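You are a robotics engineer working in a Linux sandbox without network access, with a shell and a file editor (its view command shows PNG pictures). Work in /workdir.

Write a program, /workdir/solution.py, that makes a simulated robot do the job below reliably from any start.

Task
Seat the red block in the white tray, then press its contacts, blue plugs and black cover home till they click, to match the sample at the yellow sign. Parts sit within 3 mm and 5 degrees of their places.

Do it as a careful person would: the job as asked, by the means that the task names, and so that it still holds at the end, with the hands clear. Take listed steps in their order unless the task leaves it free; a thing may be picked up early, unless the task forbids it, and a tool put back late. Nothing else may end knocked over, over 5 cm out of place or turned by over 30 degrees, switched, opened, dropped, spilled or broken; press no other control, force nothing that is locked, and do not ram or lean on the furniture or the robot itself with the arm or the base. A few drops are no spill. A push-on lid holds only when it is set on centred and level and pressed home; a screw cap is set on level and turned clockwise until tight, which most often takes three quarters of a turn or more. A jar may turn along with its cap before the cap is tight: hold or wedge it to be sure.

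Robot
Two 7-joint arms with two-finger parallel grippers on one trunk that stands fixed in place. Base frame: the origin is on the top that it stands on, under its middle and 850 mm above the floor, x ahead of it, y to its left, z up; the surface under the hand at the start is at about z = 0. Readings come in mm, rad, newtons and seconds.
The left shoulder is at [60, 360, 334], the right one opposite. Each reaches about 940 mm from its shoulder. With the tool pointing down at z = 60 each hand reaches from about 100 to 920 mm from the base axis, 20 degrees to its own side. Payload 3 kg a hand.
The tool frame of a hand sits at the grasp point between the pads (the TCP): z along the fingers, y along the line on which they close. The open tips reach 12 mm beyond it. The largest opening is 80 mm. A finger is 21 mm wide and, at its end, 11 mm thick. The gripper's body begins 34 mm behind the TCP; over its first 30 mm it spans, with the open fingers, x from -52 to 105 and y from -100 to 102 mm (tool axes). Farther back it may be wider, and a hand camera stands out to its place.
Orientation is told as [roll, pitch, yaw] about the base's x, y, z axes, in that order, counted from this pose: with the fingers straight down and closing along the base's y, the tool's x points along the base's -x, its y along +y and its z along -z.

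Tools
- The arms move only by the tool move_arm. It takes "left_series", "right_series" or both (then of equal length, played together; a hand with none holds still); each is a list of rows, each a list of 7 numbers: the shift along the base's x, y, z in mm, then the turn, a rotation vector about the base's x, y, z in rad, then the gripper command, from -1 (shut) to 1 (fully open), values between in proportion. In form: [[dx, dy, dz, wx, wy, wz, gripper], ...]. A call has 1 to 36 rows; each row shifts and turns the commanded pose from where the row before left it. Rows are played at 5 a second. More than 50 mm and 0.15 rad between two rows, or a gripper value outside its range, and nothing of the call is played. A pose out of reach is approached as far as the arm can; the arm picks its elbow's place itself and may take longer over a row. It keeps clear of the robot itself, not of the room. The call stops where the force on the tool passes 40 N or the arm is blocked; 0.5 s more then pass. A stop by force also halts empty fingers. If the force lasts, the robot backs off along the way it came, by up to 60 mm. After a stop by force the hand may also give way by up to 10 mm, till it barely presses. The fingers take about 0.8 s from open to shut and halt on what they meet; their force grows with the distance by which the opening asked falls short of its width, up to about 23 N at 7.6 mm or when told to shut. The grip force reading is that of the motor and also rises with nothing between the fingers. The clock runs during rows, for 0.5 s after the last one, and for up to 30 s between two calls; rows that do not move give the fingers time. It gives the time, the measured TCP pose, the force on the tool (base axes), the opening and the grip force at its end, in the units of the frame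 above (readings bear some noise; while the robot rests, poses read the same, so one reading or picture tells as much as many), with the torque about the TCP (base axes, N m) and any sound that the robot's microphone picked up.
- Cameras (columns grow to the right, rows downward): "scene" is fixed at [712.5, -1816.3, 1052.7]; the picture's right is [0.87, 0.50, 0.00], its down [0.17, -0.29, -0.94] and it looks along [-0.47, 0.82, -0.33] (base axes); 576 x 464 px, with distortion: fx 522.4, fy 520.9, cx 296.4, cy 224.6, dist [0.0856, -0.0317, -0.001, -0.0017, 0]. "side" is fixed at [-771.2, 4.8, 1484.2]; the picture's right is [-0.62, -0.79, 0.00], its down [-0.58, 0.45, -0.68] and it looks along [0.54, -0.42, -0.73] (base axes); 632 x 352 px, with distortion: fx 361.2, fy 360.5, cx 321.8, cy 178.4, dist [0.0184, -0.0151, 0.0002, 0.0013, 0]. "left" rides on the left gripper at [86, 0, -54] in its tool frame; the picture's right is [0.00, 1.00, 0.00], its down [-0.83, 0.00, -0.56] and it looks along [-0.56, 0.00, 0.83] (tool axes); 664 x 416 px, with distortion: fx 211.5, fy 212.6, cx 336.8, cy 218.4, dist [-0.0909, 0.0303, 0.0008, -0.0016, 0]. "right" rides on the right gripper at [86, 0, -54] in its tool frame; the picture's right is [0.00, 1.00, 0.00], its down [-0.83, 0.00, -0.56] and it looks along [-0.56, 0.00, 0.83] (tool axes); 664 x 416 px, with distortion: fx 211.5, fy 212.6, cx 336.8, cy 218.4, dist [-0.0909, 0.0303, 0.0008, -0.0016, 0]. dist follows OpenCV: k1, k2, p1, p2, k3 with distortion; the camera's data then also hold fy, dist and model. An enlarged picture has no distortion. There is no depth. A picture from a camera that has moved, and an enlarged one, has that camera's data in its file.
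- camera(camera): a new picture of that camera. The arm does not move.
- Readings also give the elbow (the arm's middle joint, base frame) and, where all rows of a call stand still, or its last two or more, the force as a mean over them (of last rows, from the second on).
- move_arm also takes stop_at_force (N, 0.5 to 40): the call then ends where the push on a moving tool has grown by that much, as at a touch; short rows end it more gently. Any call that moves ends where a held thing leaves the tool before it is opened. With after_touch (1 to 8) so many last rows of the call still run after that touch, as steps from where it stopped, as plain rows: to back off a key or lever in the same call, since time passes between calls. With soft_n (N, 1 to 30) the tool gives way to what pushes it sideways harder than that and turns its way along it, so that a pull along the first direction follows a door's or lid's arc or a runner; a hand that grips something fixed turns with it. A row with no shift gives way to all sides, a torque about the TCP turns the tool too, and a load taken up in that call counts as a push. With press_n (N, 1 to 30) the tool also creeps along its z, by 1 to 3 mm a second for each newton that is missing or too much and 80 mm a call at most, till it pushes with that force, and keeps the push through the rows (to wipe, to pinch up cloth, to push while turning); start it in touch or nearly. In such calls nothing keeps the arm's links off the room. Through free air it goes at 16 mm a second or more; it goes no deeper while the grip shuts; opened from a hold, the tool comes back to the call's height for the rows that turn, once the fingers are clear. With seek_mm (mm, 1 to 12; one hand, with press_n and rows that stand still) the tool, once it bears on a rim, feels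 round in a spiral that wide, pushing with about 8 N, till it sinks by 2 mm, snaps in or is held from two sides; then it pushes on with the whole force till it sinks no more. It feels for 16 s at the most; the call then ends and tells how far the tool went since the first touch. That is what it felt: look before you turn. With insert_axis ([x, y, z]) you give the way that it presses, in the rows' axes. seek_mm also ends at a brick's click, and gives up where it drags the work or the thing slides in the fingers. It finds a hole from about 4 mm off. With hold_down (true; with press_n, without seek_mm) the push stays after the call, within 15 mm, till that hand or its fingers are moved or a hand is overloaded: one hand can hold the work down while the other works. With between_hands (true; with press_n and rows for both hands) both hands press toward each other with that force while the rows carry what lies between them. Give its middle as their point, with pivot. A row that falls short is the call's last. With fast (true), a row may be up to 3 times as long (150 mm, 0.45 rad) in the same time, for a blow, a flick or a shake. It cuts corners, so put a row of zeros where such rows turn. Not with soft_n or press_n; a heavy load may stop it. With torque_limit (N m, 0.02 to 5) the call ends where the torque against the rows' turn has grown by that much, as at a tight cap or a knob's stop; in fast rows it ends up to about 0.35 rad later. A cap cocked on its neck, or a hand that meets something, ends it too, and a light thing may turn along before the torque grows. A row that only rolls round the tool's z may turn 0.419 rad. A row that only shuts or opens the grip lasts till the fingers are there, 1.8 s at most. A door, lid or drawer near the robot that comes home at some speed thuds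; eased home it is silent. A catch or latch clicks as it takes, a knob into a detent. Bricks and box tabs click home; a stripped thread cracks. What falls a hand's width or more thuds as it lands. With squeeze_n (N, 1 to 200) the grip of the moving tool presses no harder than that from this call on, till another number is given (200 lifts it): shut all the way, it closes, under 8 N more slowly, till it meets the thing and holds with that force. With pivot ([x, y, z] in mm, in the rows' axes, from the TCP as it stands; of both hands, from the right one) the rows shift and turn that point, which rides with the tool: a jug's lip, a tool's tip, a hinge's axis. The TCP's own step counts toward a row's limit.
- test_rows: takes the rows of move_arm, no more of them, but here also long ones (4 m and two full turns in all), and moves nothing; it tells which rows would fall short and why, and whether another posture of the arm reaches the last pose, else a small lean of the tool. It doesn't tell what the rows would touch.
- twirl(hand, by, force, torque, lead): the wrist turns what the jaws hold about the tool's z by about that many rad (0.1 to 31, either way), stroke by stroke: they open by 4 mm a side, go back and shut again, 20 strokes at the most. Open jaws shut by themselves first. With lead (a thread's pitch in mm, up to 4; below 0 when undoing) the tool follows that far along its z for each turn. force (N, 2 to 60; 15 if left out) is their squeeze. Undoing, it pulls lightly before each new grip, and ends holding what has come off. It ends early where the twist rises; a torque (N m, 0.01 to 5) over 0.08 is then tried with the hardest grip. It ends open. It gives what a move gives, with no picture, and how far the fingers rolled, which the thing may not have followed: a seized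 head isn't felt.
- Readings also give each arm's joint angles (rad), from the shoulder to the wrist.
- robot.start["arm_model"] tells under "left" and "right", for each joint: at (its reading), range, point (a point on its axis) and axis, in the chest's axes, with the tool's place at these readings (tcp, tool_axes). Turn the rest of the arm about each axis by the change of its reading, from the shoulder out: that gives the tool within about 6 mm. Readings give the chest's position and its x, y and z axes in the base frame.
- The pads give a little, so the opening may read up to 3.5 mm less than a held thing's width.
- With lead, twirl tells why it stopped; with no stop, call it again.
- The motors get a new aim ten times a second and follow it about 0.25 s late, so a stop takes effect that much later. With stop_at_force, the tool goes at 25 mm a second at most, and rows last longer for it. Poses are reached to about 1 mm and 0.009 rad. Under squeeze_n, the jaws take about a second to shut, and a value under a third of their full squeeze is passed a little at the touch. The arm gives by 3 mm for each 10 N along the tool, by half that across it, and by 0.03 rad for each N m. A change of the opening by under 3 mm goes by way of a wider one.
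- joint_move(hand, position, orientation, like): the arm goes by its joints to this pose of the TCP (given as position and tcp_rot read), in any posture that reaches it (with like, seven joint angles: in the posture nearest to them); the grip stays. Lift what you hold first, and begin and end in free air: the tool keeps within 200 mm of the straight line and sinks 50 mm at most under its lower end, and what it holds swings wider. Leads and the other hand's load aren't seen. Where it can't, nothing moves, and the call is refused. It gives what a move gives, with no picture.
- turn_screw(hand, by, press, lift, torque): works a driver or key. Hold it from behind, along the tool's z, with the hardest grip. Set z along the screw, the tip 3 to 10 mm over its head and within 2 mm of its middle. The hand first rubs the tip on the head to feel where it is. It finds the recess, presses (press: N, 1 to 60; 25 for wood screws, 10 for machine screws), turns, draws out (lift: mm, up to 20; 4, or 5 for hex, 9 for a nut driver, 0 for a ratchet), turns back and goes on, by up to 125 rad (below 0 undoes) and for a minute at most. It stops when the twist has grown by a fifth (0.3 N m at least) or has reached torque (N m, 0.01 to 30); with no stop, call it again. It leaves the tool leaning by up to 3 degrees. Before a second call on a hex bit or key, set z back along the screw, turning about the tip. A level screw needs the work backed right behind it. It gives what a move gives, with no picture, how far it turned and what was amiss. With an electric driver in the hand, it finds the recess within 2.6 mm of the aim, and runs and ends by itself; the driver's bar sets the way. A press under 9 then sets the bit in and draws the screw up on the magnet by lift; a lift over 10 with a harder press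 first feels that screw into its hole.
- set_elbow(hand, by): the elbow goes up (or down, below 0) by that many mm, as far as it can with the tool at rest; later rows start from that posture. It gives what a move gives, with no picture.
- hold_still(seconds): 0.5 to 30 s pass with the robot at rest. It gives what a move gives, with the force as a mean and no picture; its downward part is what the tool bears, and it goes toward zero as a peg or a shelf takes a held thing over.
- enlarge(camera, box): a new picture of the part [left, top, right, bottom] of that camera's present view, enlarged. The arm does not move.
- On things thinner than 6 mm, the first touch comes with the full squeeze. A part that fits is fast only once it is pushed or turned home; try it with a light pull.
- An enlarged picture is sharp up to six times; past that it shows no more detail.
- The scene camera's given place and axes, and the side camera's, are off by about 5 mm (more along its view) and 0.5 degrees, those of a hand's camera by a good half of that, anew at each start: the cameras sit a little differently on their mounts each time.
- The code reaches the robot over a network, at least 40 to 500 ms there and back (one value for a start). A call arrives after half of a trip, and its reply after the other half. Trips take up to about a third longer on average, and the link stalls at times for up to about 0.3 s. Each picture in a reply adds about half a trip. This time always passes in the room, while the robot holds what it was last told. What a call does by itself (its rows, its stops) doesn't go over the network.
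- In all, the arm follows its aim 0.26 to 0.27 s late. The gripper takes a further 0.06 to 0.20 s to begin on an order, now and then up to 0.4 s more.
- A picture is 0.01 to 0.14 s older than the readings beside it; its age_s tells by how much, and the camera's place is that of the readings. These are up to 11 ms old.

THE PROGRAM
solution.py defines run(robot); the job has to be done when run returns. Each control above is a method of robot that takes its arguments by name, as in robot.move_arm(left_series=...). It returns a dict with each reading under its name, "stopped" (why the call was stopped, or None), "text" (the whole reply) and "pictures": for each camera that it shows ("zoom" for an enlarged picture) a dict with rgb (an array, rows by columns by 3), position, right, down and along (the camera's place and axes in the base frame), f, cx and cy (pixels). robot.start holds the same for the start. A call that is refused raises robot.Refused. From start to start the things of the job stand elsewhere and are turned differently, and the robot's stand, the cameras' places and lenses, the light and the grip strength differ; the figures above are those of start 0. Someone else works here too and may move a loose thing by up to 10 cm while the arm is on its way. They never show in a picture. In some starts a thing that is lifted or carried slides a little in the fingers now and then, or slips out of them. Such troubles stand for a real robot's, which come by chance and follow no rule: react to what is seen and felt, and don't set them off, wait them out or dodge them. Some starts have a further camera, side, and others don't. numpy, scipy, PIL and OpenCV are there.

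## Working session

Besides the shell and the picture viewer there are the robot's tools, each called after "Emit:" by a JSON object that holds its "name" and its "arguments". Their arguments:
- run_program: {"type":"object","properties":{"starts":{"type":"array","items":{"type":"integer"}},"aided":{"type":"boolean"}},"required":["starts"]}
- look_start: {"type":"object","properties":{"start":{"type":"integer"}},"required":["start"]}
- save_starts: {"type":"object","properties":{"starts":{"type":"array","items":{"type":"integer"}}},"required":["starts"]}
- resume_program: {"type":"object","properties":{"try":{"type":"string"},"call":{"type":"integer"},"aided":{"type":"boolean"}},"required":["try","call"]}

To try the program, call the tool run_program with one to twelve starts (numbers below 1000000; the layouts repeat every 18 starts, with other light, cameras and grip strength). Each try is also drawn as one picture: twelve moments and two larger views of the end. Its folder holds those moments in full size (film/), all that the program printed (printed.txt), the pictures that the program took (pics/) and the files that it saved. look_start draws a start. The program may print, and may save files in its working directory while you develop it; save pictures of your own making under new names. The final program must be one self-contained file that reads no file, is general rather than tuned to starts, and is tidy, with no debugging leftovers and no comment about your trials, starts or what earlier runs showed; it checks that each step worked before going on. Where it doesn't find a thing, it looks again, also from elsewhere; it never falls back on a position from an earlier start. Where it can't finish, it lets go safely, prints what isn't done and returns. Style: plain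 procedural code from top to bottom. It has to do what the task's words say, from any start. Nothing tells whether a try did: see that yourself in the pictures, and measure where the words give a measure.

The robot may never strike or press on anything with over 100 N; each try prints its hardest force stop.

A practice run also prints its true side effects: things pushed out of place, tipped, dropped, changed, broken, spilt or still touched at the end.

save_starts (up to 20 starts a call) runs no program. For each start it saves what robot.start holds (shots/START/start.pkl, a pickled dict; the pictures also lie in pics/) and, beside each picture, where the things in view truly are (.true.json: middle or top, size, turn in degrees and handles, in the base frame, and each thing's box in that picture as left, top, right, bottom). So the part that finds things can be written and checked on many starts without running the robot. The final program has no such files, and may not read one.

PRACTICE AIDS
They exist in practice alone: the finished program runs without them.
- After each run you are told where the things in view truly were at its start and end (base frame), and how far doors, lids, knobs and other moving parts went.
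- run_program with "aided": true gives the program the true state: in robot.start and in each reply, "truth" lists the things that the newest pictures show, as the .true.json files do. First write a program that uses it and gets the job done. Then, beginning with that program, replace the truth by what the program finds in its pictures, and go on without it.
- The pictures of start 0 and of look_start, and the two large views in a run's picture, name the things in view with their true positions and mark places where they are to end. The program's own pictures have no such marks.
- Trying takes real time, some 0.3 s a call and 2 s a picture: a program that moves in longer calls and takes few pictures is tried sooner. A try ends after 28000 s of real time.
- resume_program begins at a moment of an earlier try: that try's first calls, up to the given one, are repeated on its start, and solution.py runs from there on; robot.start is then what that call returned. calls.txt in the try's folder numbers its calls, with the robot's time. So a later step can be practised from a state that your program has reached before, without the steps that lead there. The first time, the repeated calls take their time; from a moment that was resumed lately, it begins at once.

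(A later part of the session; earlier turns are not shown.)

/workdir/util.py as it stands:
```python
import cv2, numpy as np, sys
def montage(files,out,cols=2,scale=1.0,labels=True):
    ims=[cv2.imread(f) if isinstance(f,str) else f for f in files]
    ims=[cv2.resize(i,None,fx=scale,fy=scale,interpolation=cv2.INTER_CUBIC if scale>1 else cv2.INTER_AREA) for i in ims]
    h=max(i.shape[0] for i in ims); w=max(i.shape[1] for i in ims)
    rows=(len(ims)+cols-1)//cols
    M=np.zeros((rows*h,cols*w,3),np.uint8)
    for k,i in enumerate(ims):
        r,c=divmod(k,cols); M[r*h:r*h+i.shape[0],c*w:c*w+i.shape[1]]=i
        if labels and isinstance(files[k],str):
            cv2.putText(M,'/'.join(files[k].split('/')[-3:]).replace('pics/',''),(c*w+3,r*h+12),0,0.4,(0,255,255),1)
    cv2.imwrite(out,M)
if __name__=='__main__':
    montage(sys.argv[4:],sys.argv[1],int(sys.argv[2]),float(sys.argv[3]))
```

View /tmp/m.png

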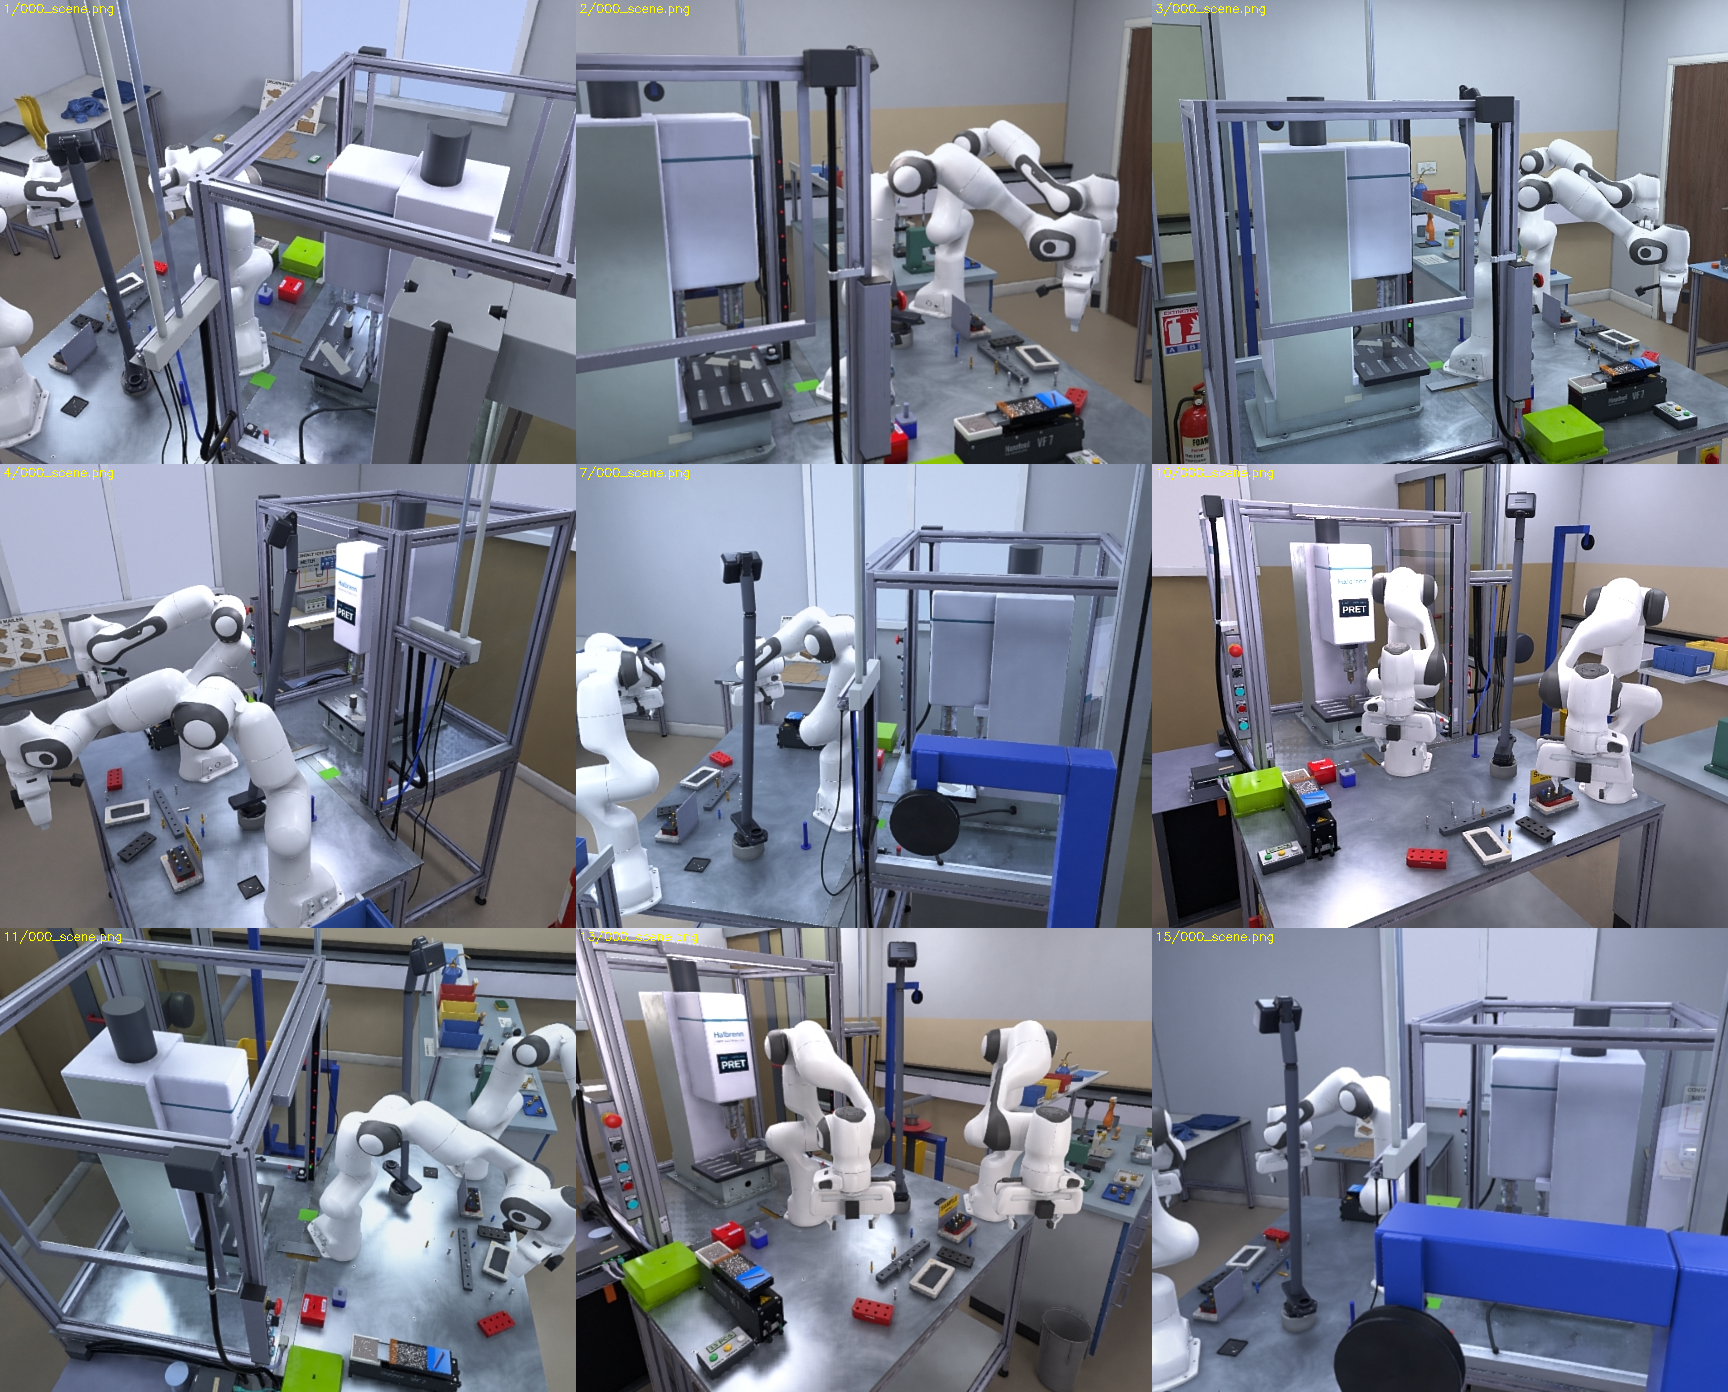

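```bash
cd /workdir; cat > base.py <<'E'
import numpy as np, cv2, pickle
from scipy.spatial.transform import Rotation as Rot
R0=np.diag([-1.,1,-1])
S={}
def upd(r):
    for k,v in r.items():
        if k not in('pictures',): S[k]=v
    return r
def pose(h):
    return np.array(S[h+'_position'],float), Rot.from_euler('xyz',S[h+'_tcp_rot']).as_matrix()@R0
def ori(yaw,pitch=0,roll=0):
    return (Rot.from_euler('z',yaw,degrees=True)*Rot.from_euler('y',pitch,degrees=True)*Rot.from_euler('x',roll,degrees=True)).as_matrix()@R0
GR={'left':1,'right':1}
def rows_to(h,p,R=None,g=None,step=45,n=None):
    p0,Rc=pose(h)
    if R is None: R=Rc
    if g is not None: GR[h]=g
    d=np.array(p,float)-p0; w=Rot.from_matrix(R@Rc.T).as_rotvec()
    n=n or int(max(1,np.ceil(np.linalg.norm(d)/step),np.ceil(np.linalg.norm(w)/0.14)))
    return [[*(d/n),*(w/n),GR[h]] for _ in range(n)]
def go(robot,h,p,R=None,g=None,step=45,**kw):
    rows=[[float(x) for x in r] for r in rows_to(h,p,R,g,step)]
    for i in range(0,len(rows),36):
        r=upd(robot.move_arm(**{h+'_series':rows[i:i+36]},**kw))
        if r['stopped']: print('STOP',r['stopped']); break
    return r
E
cat > body.py <<'E'
def run(robot):
    upd(robot.start)
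    r=go(robot,'left',[330,280,250],ori(0,34))
    print(r['text']); print(r.keys(), r['pictures'].keys())
    robot.camera(camera='left')
    r=go(robot,'left',[200,230,230],ori(0,34))
    print(r['text'])
    robot.camera(camera='left')
    z=robot.enlarge(camera='left',box=[232,143,432,273])
    print(z['text']); print({k:(v if k!='rgb' else v.shape) for k,v in z['pictures']['zoom'].items()})
    r=go(robot,'left',[300,0,230],ori(0,34))
    print(r['text'])
    robot.camera(camera='left')
    z=robot.enlarge(camera='left',box=[0,0,664,416])
    print(z['text']); print({k:(v if k!='rgb' else v.shape) for k,v in z['pictures']['zoom'].items()})
    z=robot.enlarge(camera='left',box=[166,104,498,312])
    print({k:(v if k!='rgb' else v.shape) for k,v in z['pictures']['zoom'].items()})
E
cat base.py body.py > solution.py
```

```text
(no output)
```

Emit:
{"name": "run_program", "arguments": {"starts": [0], "aided": true}}

```text
start 0: the program ran to its end; ended at 6 s after 9 calls; force stops 0; side effects: none; picture: runs/002_start0/film.png
truly, at the start (base frame, mm): white tray middle [415.0, 71.0, 12.0], turned -27.0 degrees; red block middle [563.0, -60.0, 12.0], turned -141.0 degrees; silver contact middle [505.0, -178.0, 21.0], turned 174.0 degrees; gold contact middle [323.0, -94.0, 21.0], turned 111.0 degrees; silver contact middle [414.0, -81.0, 25.0], turned 135.0 degrees; silver contact middle [478.0, -161.0, 21.0], turned 143.0 degrees; silver contact middle [401.0, -129.0, 21.0], turned 100.0 degrees; black cover middle [306.0, 226.0, 10.0], turned -55.0 degrees; hopper lid middle [539.0, -470.0, 140.0], turned to -0.0 degrees (shut 0.0, open 112.0); backlight button middle [653.0, -455.0, 34.0], slid to -0.0 (shut 0.0, open 4.0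); straight pin middle [451.0, -572.0, 110.0], turned 21.0 degrees; straight pin middle [439.0, -568.0, 110.0], turned 63.0 degrees; straight pin middle [430.0, -572.0, 110.0], turned 72.0 degrees; straight pin middle [423.0, -571.0, 110.0], turned 73.0 degrees; straight pin middle [434.0, -581.0, 110.0], turned -177.0 degrees; straight pin middle [434.0, -584.0, 110.0], turned -180.0 degrees
truly, at the end (base frame, mm): white tray middle [415.0, 71.0, 12.0], turned -27.0 degrees; red block middle [563.0, -60.0, 12.0], turned -141.0 degrees; silver contact middle [505.0, -178.0, 21.0], turned 174.0 degrees; gold contact middle [323.0, -94.0, 21.0], turned 111.0 degrees; silver contact middle [414.0, -81.0, 25.0], turned 135.0 degrees; blue plug middle [254.0, 2.0, 19.0], turned -114.0 degrees; blue plug middle [207.0, 88.0, 19.0], turned 80.0 degrees; silver contact middle [478.0, -161.0, 21.0], turned 143.0 degrees; silver contact middle [401.0, -129.0, 21.0], turned 100.0 degrees; gold contact middle [254.0, 98.0, 21.0], turned -19.0 degrees; black cover middle [306.0, 226.0, 10.0], turned -55.0 degrees; contact rack middle [357.0, -25.0, 10.0], turned 135.0 degrees; hopper lid middle [539.0, -470.0, 140.0], turned to -0.0 degrees (shut 0.0, open 112.0); backlight button middle [653.0, -455.0, 34.0], slid to -0.0 (shut 0.0, open 4.0); straight pin middle [451.0, -572.0, 110.0], turned 21.0 degrees; straight pin middle [439.0, -568.0, 110.0], turned 63.0 degrees
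truly, parts that move: hopper lid turns from 0 (shut) to 112 (open) degrees: -0 at the start, -0 to -0 on the way, -0 at the end; backlight button slides from 0 (shut) to 4 (open) mm: -0 at the start, -0 to -0 on the way, -0 at the end
', "left joints allow a turn about the tool's z of", 'chest position', 'chest axes', 'truth', 'pictures']) dict_keys([])
clock: 3.4
left_position: [200.3, 228.0, 230.0]
left_tcp_rot: [0.002, 0.593, -0.002]
left_contact_force: [0.2, 0.1, 0.3]
left_ft_torque: [0.01, -0.01, -0.02]
left_width: 80.0
left_grip_force: 0.1
left_joint angles: [0.314, -0.684, 0.19, 2.941, 0.354, 1.447, 0.279]
left_elbow: [-72.8, 389.1, 627.2]
right_position: [614.5, -263.8, 333.2]
right_tcp_rot: [0.0, 0.0, 0.0]
right_contact_force: [0.0, -0.4, -0.7]
right_ft_torque: [0.01, 0.0, -0.01]
right_width: 79.9
right_grip_force: 0.0
right_joint angles: [0.084, 0.045, 0.089, 2.011, -0.005, 1.086, 0.175]
right_elbow: [154.7, -343.4, 647.9]
left joints allow a turn about the tool's z of: [4.887, -2.443]
chest position: [0.2, 0.0, 334.1]
chest axes: [[1.0, 0.0001, 0.0], [-0.0001, 1.0, 0.0], [0.0, 0.0, 1.0]]
3.12 times; it has an f, cx and cy of its own
{'position': array([160.2, 228.2, 324.3]), 'right': array([ 1.7e-03,  1.0e+00, -6.0e-04]), 'down': array([ 1.    , -0.0017,  0.0039]), 'along': array([ 3.9e-03, -6.0e-04, -1.0e+00]), 'f': 659.7, 'cx': 346.9, 'cy': 241.3, 'age_s': 0.022, 'rgb': (415, 664, 3)}
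clock: 5.4
left_position: [299.8, 0.8, 227.7]
left_tcp_rot: [0.004, 0.595, 0.005]
left_contact_force: [-0.2, 0.3, -0.4]
left_ft_torque: [-0.01, -0.02, 0.0]
left_width: 80.0
left_grip_force: 0.1
left_joint angles: [0.419, 0.042, 0.394, 2.297, 0.426, 1.267, 0.595]
left_elbow: [129.6, 294.9, 647.3]
right_position: [614.5, -263.9, 333.3]
right_tcp_rot: [0.0, 0.0, 0.0]
right_contact_force: [0.8, -0.2, 0.0]
right_ft_torque: [0.0, 0.05, 0.02]
right_width: 79.9
right_grip_force: 0.0
right_joint angles: [0.084, 0.045, 0.089, 2.011, -0.005, 1.086, 0.175]
right_elbow: [157.8, -346.7, 644.4]
left joints allow a turn about the tool's z of: [4.189, -1.396]
chest position: [0.2, 0.0, 334.1]
chest axes: [[1.0, -0.0001, 0.0], [0.0001, 1.0, 0.0], [0.0, 0.0, 1.0]]
0.94 times; it has an f, cx and cy of its own
{'position': array([259.7,   0.6, 321.7]), 'right': array([-3.3e-03,  1.0e+00,  4.0e-04]), 'down': array([1.    , 0.0033, 0.0042]), 'along': array([ 4.2e-03,  4.0e-04, -1.0e+00]), 'f': 198.6, 'cx': 333.4, 'cy': 219.1, 'age_s': 0.047, 'rgb': (415, 664, 3)}
{'position': array([259.6,   0.8, 321.6]), 'right': array([-3.8e-03,  1.0e+00, -4.0e-04]), 'down': array([1.    , 0.0038, 0.0045]), 'along': array([ 4.5e-03, -4.0e-04, -1.0e+00]), 'f': 396.6, 'cx': 340.2, 'cy': 229.0, 'age_s': 0.021, 'rgb': (415, 664, 3)}
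```

```bash
cd /workdir; ls -R runs/002_start0; cat runs/002_start0/calls.txt; head -30 runs/002_start0/printed.txt; python3 util.py /tmp/m.png 2 1.3 runs/002_start0/pics/00[1-9]*.png
```

```text
runs/002_start0:
calls.txt
film
film.png
pics
printed.txt
solution.py

runs/002_start0/film:
00_0s.png
01_0s.png
02_0s.png
03_5s.png
04_5s.png
05_5s.png
06_5s.png
07_5s.png
08_5s.png
09_6s.png
10_6s.png
11_6s.png

runs/002_start0/pics:
000_left.json
000_left.png
000_right.json
000_right.png
000_scene.json
000_scene.png
000_side.json
000_side.png
002_left.json
002_left.png
004_left.json
004_left.png
005_zoom.json
005_zoom.png
008_left.json
008_left.png
009_zoom.json
009_zoom.png
010_zoom.json
010_zoom.png
1 1.8 s move_arm
2 1.9 s camera
3 3.4 s move_arm
4 3.5 s camera
5 3.6 s enlarge
6 5.4 s move_arm
7 5.5 s camera
8 5.6 s enlarge
9 5.8 s enlarge
clock: 1.8
left_position: [328.8, 280.7, 249.9]
left_tcp_rot: [-0.002, 0.594, -0.002]
left_contact_force: [0.2, -0.2, 0.3]
left_ft_torque: [-0.01, 0.0, 0.0]
left_width: 80.0
left_grip_force: 0.0
left_joint angles: [0.145, -0.332, 0.059, 2.616, 0.131, 1.442, 0.14]
left_elbow: [34.6, 357.7, 660.8]
right_position: [614.5, -263.8, 333.2]
right_tcp_rot: [0.0, 0.0, 0.0]
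right_contact_force: [-0.1, -0.2, -0.7]
right_ft_torque: [-0.04, -0.03, -0.03]
right_width: 79.9
right_grip_force: 0.0
right_joint angles: [0.084, 0.045, 0.089, 2.011, -0.005, 1.086, 0.175]
right_elbow: [157.2, -346.5, 647.4]
left joints allow a turn about the tool's z of: [4.887, -2.967]
chest position: [0.2, 0.0, 334.1]
chest axes: [[1.0, 0.0001, 0.0], [-0.0001, 1.0, 0.0], [0.0, 0.0, 1.0]]
dict_keys(['stopped', 'text', 'clock', 'left_position', 'left_tcp_rot', 'left_contact_force', 'left_ft_torque', 'left_width', 'left_grip_force', 'left_joint angles', 'left_elbow', 'right_position', 'right_tcp_rot', 'right_contact_force', 'right_ft_torque', 'right_width', 'right_grip_force', 'right_joint angles', 'right_elbow', "left joints allow a turn about the tool's z of", 'chest position', 'chest axes', 'truth', 'pictures']) dict_keys([])
clock: 3.4
left_position: [200.3, 228.0, 230.0]
left_tcp_rot: [0.002, 0.593, -0.002]
left_contact_force: [0.2, 0.1, 0.3]
left_ft_torque: [0.01, -0.01, -0.02]
left_width: 80.0
left_grip_force: 0.1
left_joint angles: [0.314, -0.684, 0.19, 2.941, 0.354, 1.447, 0.279]
left_elbow: [-72.8, 389.1, 627.2]
```

View /tmp/m.png

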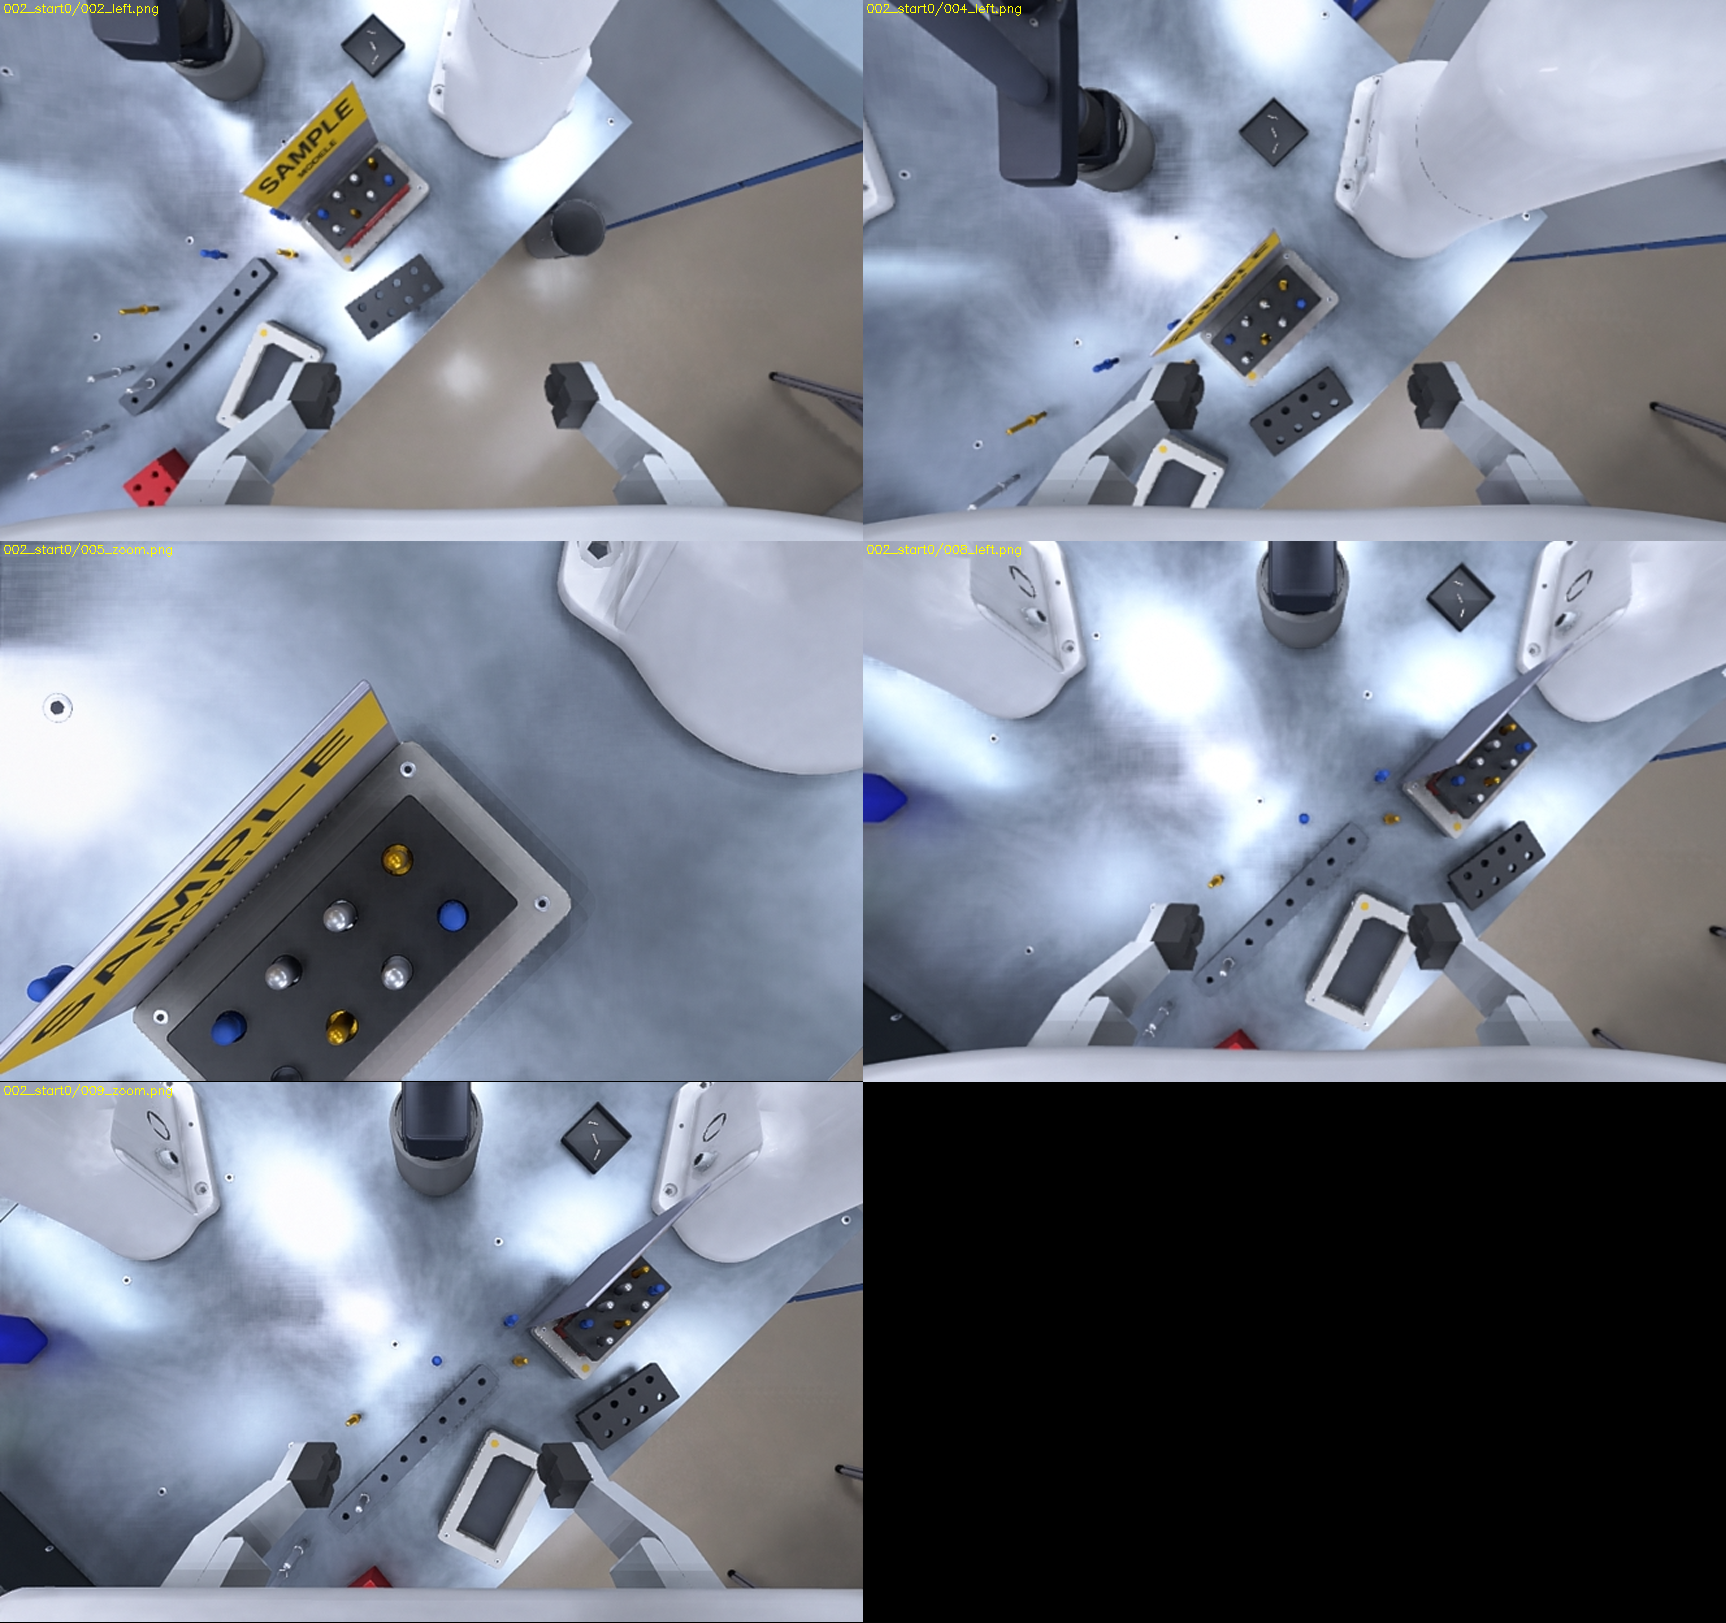

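```bash
cd /workdir; cat >> base.py <<'E'
CAM_P=np.array([86.,0,-54]); CAM_A=np.array([-0.563,0,0.8264])
def proj(pic,P):
    P=np.atleast_2d(np.asarray(P,float))-pic['position']
    z=P@pic['along']; x=P@pic['right']/z; y=P@pic['down']/z
    if 'dist' in pic:
        k1,k2,p1,p2,k3=pic['dist']; r2=x*x+y*y; g=1+k1*r2+k2*r2*r2+k3*r2**3
        x,y=x*g+2*p1*x*y+p2*(r2+2*x*x), y*g+p1*(r2+2*y*y)+2*p2*x*y
    return np.stack([pic['f']*x+pic['cx'],pic.get('fy',pic['f'])*y+pic['cy']],1)
def look_at(robot,h,P,yaw,pitch,dist,up=0.25):
    R=ori(yaw,pitch)
    a=CAM_A+up*np.array([0.8264,0,0.563]); a/=np.linalg.norm(a)
    c=np.array(P,float)-R@a*dist
    p=c-R@CAM_P
    print('look',h,p.round())
    return go(robot,h,p,R)
def zoom(robot,h,P,half):
    pic=upd(robot.camera(camera=h))['pictures'][h]
    u=proj(pic,P)[0]; d=(np.array(P)-pic['position'])@pic['along']
    w=half*pic['f']/d
    box=[u[0]-w,u[1]-w*0.625,u[0]+w,u[1]+w*0.625]
    return upd(robot.enlarge(camera=h,box=[int(round(b)) for b in box]))['pictures']['zoom']
E
cat > body.py <<'E'
def run(robot):
    upd(robot.start)
    go(robot,'right',[500,-450,350],ori(0))
    look_at(robot,'left',[415,71,12],-27+90,34,230); zoom(robot,'left',[415,71,12],90)
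    look_at(robot,'left',[415,71,12],-27,0,230); zoom(robot,'left',[415,71,12],90)
    look_at(robot,'left',[563,-60,12],-51,34,200); zoom(robot,'left',[563,-60,12],65)
    look_at(robot,'left',[563,-60,12],-51,-15,230); zoom(robot,'left',[563,-60,12],65)
    look_at(robot,'left',[306,226,12],35,34,230); zoom(robot,'left',[306,226,12],70)
    go(robot,'left',[400,200,250])
    look_at(robot,'left',[306,226,12],-145,-15,260); zoom(robot,'left',[306,226,12],70)
    look_at(robot,'left',[195,195,30],-135,-15,330); zoom(robot,'left',[195,195,30],90)
    look_at(robot,'left',[195,195,30],-200,-15,330); zoom(robot,'left',[195,195,30],90)
    look_at(robot,'left',[254,98,20],-180,-15,300); zoom(robot,'left',[254,98,20],50)
    zoom(robot,'left',[254,2,20],50)
E
cat base.py body.py > solution.py
```

```text
(no output)
```

Emit:
{"name": "run_program", "arguments": {"starts": [0], "aided": true}}

```text
start 0: the program ran to its end; ended at 26 s after 31 calls; force stops 0; side effects: none; picture: runs/003_start0/film.png
truly, at the start (base frame, mm): white tray middle [415.0, 71.0, 12.0], turned -27.0 degrees; red block middle [563.0, -60.0, 12.0], turned -141.0 degrees; silver contact middle [505.0, -178.0, 21.0], turned 174.0 degrees; gold contact middle [323.0, -94.0, 21.0], turned 111.0 degrees; silver contact middle [414.0, -81.0, 25.0], turned 135.0 degrees; silver contact middle [478.0, -161.0, 21.0], turned 143.0 degrees; silver contact middle [401.0, -129.0, 21.0], turned 100.0 degrees; black cover middle [306.0, 226.0, 10.0], turned -55.0 degrees; hopper lid middle [539.0, -470.0, 140.0], turned to -0.0 degrees (shut 0.0, open 112.0); backlight button middle [653.0, -455.0, 34.0], slid to -0.0 (shut 0.0, open 4.0); straight pin middle [451.0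, -572.0, 110.0], turned 21.0 degrees; straight pin middle [439.0, -568.0, 110.0], turned 63.0 degrees; straight pin middle [430.0, -572.0, 110.0], turned 72.0 degrees; straight pin middle [423.0, -571.0, 110.0], turned 73.0 degrees; straight pin middle [434.0, -581.0, 110.0], turned -177.0 degrees; straight pin middle [434.0, -584.0, 110.0], turned -180.0 degrees
truly, at the end (base frame, mm): white tray middle [415.0, 71.0, 12.0], turned -27.0 degrees; red block middle [563.0, -60.0, 12.0], turned -141.0 degrees; silver contact middle [505.0, -178.0, 21.0], turned 174.0 degrees; gold contact middle [323.0, -94.0, 21.0], turned 111.0 degrees; silver contact middle [414.0, -81.0, 25.0], turned 135.0 degrees; blue plug middle [254.0, 2.0, 19.0], turned -114.0 degrees; blue plug middle [207.0, 88.0, 19.0], turned 80.0 degrees; silver contact middle [478.0, -161.0, 21.0], turned 143.0 degrees; silver contact middle [401.0, -129.0, 21.0], turned 100.0 degrees; gold contact middle [254.0, 98.0, 21.0], turned -19.0 degrees; black cover middle [306.0, 226.0, 10.0], turned -55.0 degrees; hopper lid middle [539.0, -470.0, 140.0], turned to -0.0 degrees (shut 0.0, open 112.0); contact rack middle [357.0, -25.0, 10.0], turned 135.0 degrees; backlight button middle [653.0, -455.0, 34.0], slid to -0.0 (shut 0.0, open 4.0); pressed parts dish middle [-18.0, 194.0, 4.0], turned 135.0 degrees
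truly, parts that move: hopper lid turns from 0 (shut) to 112 (open) degrees: -0 at the start, -0 to -0 on the way, -0 at the end; backlight button slides from 0 (shut) to 4 (open) mm: -0 at the start, -0 to -0 on the way, -0 at the end
look left [459. 156. 143.]
look left [421.  68. 174.]
look left [ 619. -129.  113.]
look left [541. -32. 170.]
look left [385. 281. 143.]
look left [349. 256. 194.]
look left [261. 261. 270.]
look left [283. 163. 270.]
look left [330.  98. 235.]
```

```bash
cd /workdir; python3 util.py /tmp/m.png 3 1 runs/003_start0/pics/*zoom.png
```

```text
(no output)
```

View /tmp/m.png

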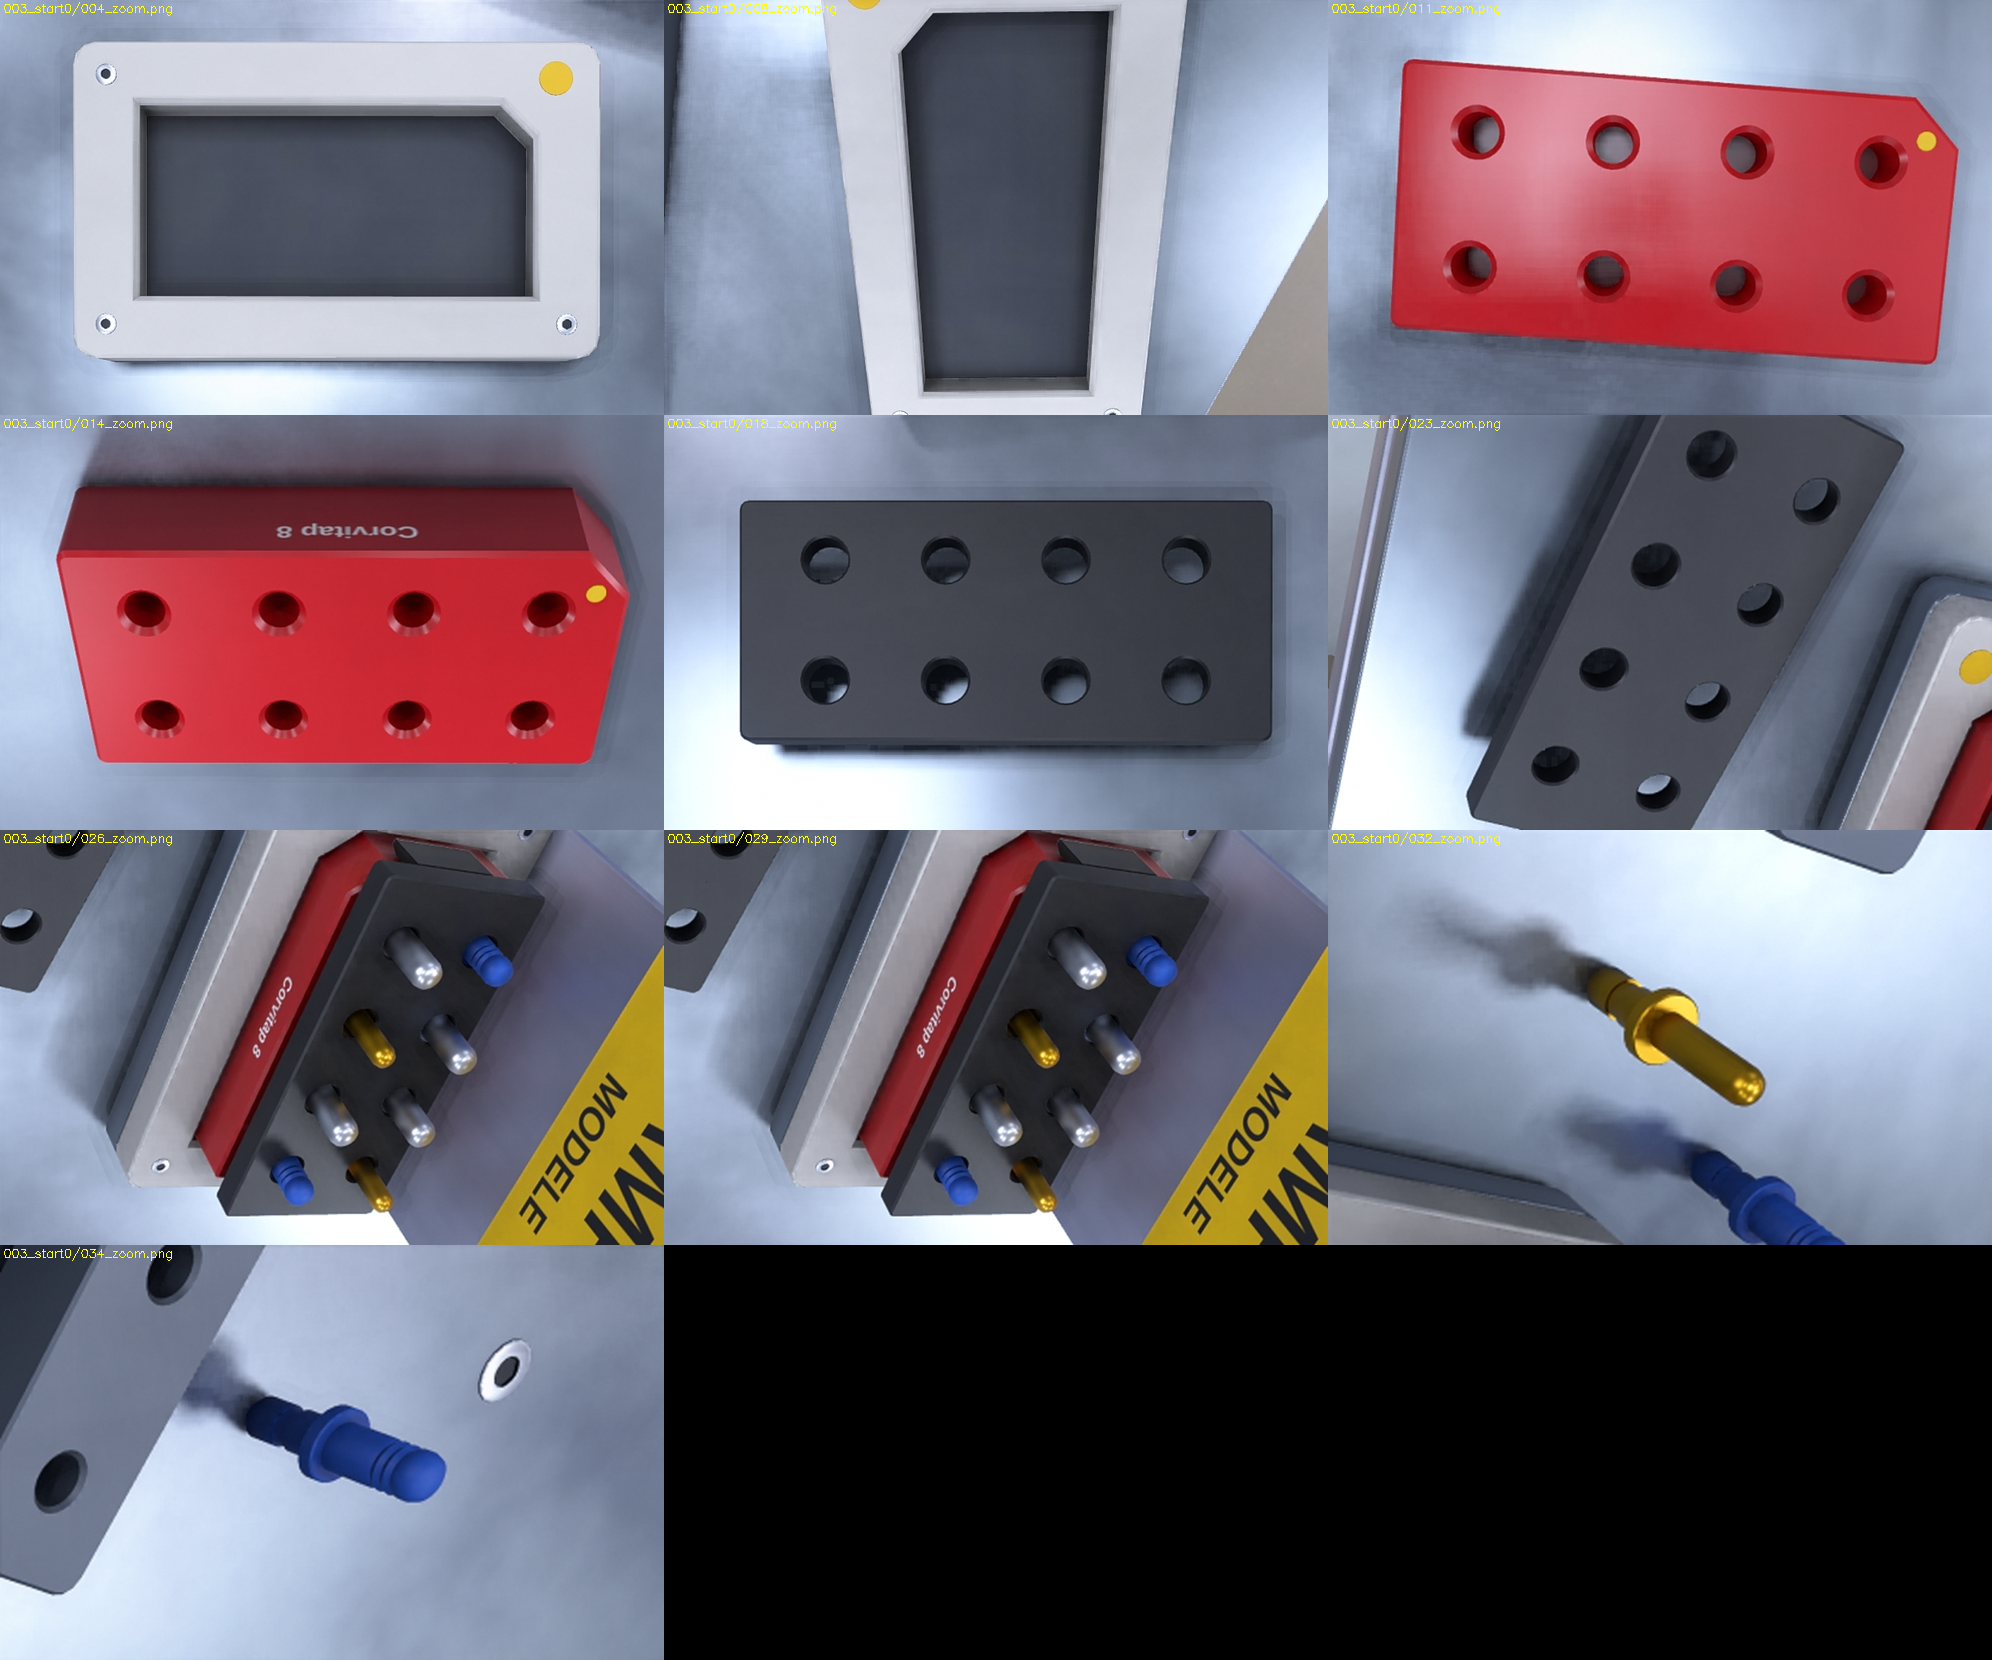

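```bash
cd /workdir; cat >> base.py <<'E'
LOG=[]
def keep(r,name,tag=''):
    p=dict(r['pictures'][name]); p['S']={k:v for k,v in r.items() if k not in('pictures','text')}; p['tag']=tag
    LOG.append(p); return p
def dump():
    pickle.dump(LOG,open('log.pkl','wb'))
def zoom2(robot,h,P,half,tag='',asp=0.625):
    p,R=pose(h); c=p+R@CAM_P
    pic=dict(robot.start['pictures'][h]); pic['position']=c; pic['along']=R@CAM_A; pic['right']=R[:,1]; pic['down']=np.cross(pic['along'],pic['right'])
    u=proj(pic,P)[0]; d=(np.array(P)-pic['position'])@pic['along']
    w=half*pic['f']/d
    box=[u[0]-w,u[1]-w*asp,u[0]+w,u[1]+w*asp]
    q=keep(upd(robot.enlarge(camera=h,box=[int(round(b)) for b in box])),'zoom',tag); q['hand']=h; q['box']=box
    return q
E
cat > body.py <<'E'
def run(robot):
    upd(robot.start)
    go(robot,'left',[500,200,250],ori(0),g=-0.8)
    go(robot,'right',[500,-200,230],ori(90,-30))
    zoom2(robot,'right',[480,200,310],200,'hand')
    q=zoom2(robot,'right',[500,200,270],70,'hand',1.0); print(q['rgb'].shape)
    go(robot,'left',[500,200,250],ori(-90),g=-0.8)
    zoom2(robot,'right',[500,200,310],200,'hand')
    q=zoom2(robot,'right',[500,200,270],70,'hand',1.0); print(q['rgb'].shape)
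    go(robot,'left',[400,450,350],ori(0),g=1)
    B=[563,-60,24]
    for yaw,pitch,d in [(40,0,200),(40,34,200),(-40,34,200),(-40,0,170),(40,-10,250),(120,0,200),(120,30,250),(190,0,200),(120,10,160),(40,10,300)]:
        look_at(robot,'right',B,yaw,pitch,d); zoom2(robot,'right',B,75,'block')
    T=[415,71,24]
    for yaw,pitch,d in [(63,0,220),(63,34,220),(-27,20,220),(153,10,220)]:
        look_at(robot,'right',T,yaw,pitch,d); zoom2(robot,'right',T,100,'tray',0.8)
    dump()
E
cat base.py body.py > solution.py
```

```text
(no output)
```

Emit:
{"name": "run_program", "arguments": {"starts": [0], "aided": true}}

```text
start 0: the program crashed; ended at 4 s after 3 calls; force stops 0; side effects: none; picture: runs/004_start0/film.png
truly, at the start (base frame, mm): white tray middle [415.0, 71.0, 12.0], turned -27.0 degrees; red block middle [563.0, -60.0, 12.0], turned -141.0 degrees; silver contact middle [505.0, -178.0, 21.0], turned 174.0 degrees; gold contact middle [323.0, -94.0, 21.0], turned 111.0 degrees; silver contact middle [414.0, -81.0, 25.0], turned 135.0 degrees; silver contact middle [478.0, -161.0, 21.0], turned 143.0 degrees; silver contact middle [401.0, -129.0, 21.0], turned 100.0 degrees; black cover middle [306.0, 226.0, 10.0], turned -55.0 degrees; hopper lid middle [539.0, -470.0, 140.0], turned to -0.0 degrees (shut 0.0, open 112.0); backlight button middle [653.0, -455.0, 34.0], slid to -0.0 (shut 0.0, open 4.0); straight pin middle [451.0, -572.0, 110.0], turned 21.0 degrees; straight pin middle [439.0, -568.0, 110.0], turned 63.0 degrees; straight pin middle [430.0, -572.0, 110.0], turned 72.0 degrees; straight pin middle [423.0, -571.0, 110.0], turned 73.0 degrees; straight pin middle [434.0, -581.0, 110.0], turned -177.0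 degrees; straight pin middle [434.0, -584.0, 110.0], turned -180.0 degrees
truly, at the end (base frame, mm): white tray middle [415.0, 71.0, 12.0], turned -27.0 degrees; red block middle [563.0, -60.0, 12.0], turned -141.0 degrees; silver contact middle [505.0, -178.0, 21.0], turned 174.0 degrees; gold contact middle [323.0, -94.0, 21.0], turned 111.0 degrees; silver contact middle [414.0, -81.0, 25.0], turned 135.0 degrees; blue plug middle [254.0, 2.0, 19.0], turned -114.0 degrees; blue plug middle [207.0, 88.0, 19.0], turned 80.0 degrees; silver contact middle [478.0, -161.0, 21.0], turned 143.0 degrees; silver contact middle [401.0, -129.0, 21.0], turned 100.0 degrees; gold contact middle [254.0, 98.0, 21.0], turned -19.0 degrees; black cover middle [306.0, 226.0, 10.0], turned -55.0 degrees; hopper lid middle [539.0, -470.0, 140.0], turned to -0.0 degrees (shut 0.0, open 112.0); contact rack middle [357.0, -25.0, 10.0], turned 135.0 degrees; backlight button middle [653.0, -455.0, 34.0], slid to -0.0 (shut 0.0, open 4.0)
truly, parts that move: hopper lid turns from 0 (shut) to 112 (open) degrees: -0 at the start, -0 to -0 on the way, -0 at the end; backlight button slides from 0 (shut) to 4 (open) mm: -0 at the start, -0 to -0 on the way, -0 at the end
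Traceback (most recent call last):
  File "solution.py", line 66, in run
    zoom2(robot,'right',[480,200,310],200,'hand')
    ~~~~~^^^^^^^^^^^^^^^^^^^^^^^^^^^^^^^^^^^^^^^^
  File "solution.py", line 60, in zoom2
    q=keep(upd(robot.enlarge(camera=h,box=[int(round(b)) for b in box])),'zoom',tag); q['hand']=h; q['box']=box
               ~~~~~~~~~~~~~^^^^^^^^^^^^^^^^^^^^^^^^^^^^^^^^^^^^^^^^^^^
Refused: 421 is not a number from 0 to 416
```

```bash
cd /workdir; ls runs/004_start0 runs/004_start0/pics; python3 util.py /tmp/m.png 2 1.2 $(ls runs/004_start0/pics/*zoom.png | head -4)
```

```text
runs/004_start0:
calls.txt
film
film.png
pics
printed.txt
solution.py

runs/004_start0/pics:
000_left.json
000_left.png
000_right.json
000_right.png
000_scene.json
000_scene.png
000_side.json
000_side.pngls: cannot access 'runs/004_start0/pics/*zoom.png': No such file or directory
Traceback (most recent call last):
  File "/workdir/util.py", line 14, in <module>
    montage(sys.argv[4:],sys.argv[1],int(sys.argv[2]),float(sys.argv[3]))
    ~~~~~~~^^^^^^^^^^^^^^^^^^^^^^^^^^^^^^^^^^^^^^^^^^^^^^^^^^^^^^^^^^^^^^
  File "/workdir/util.py", line 5, in montage
    h=max(i.shape[0] for i in ims); w=max(i.shape[1] for i in ims)
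ValueError: max() iterable argument is empty
```

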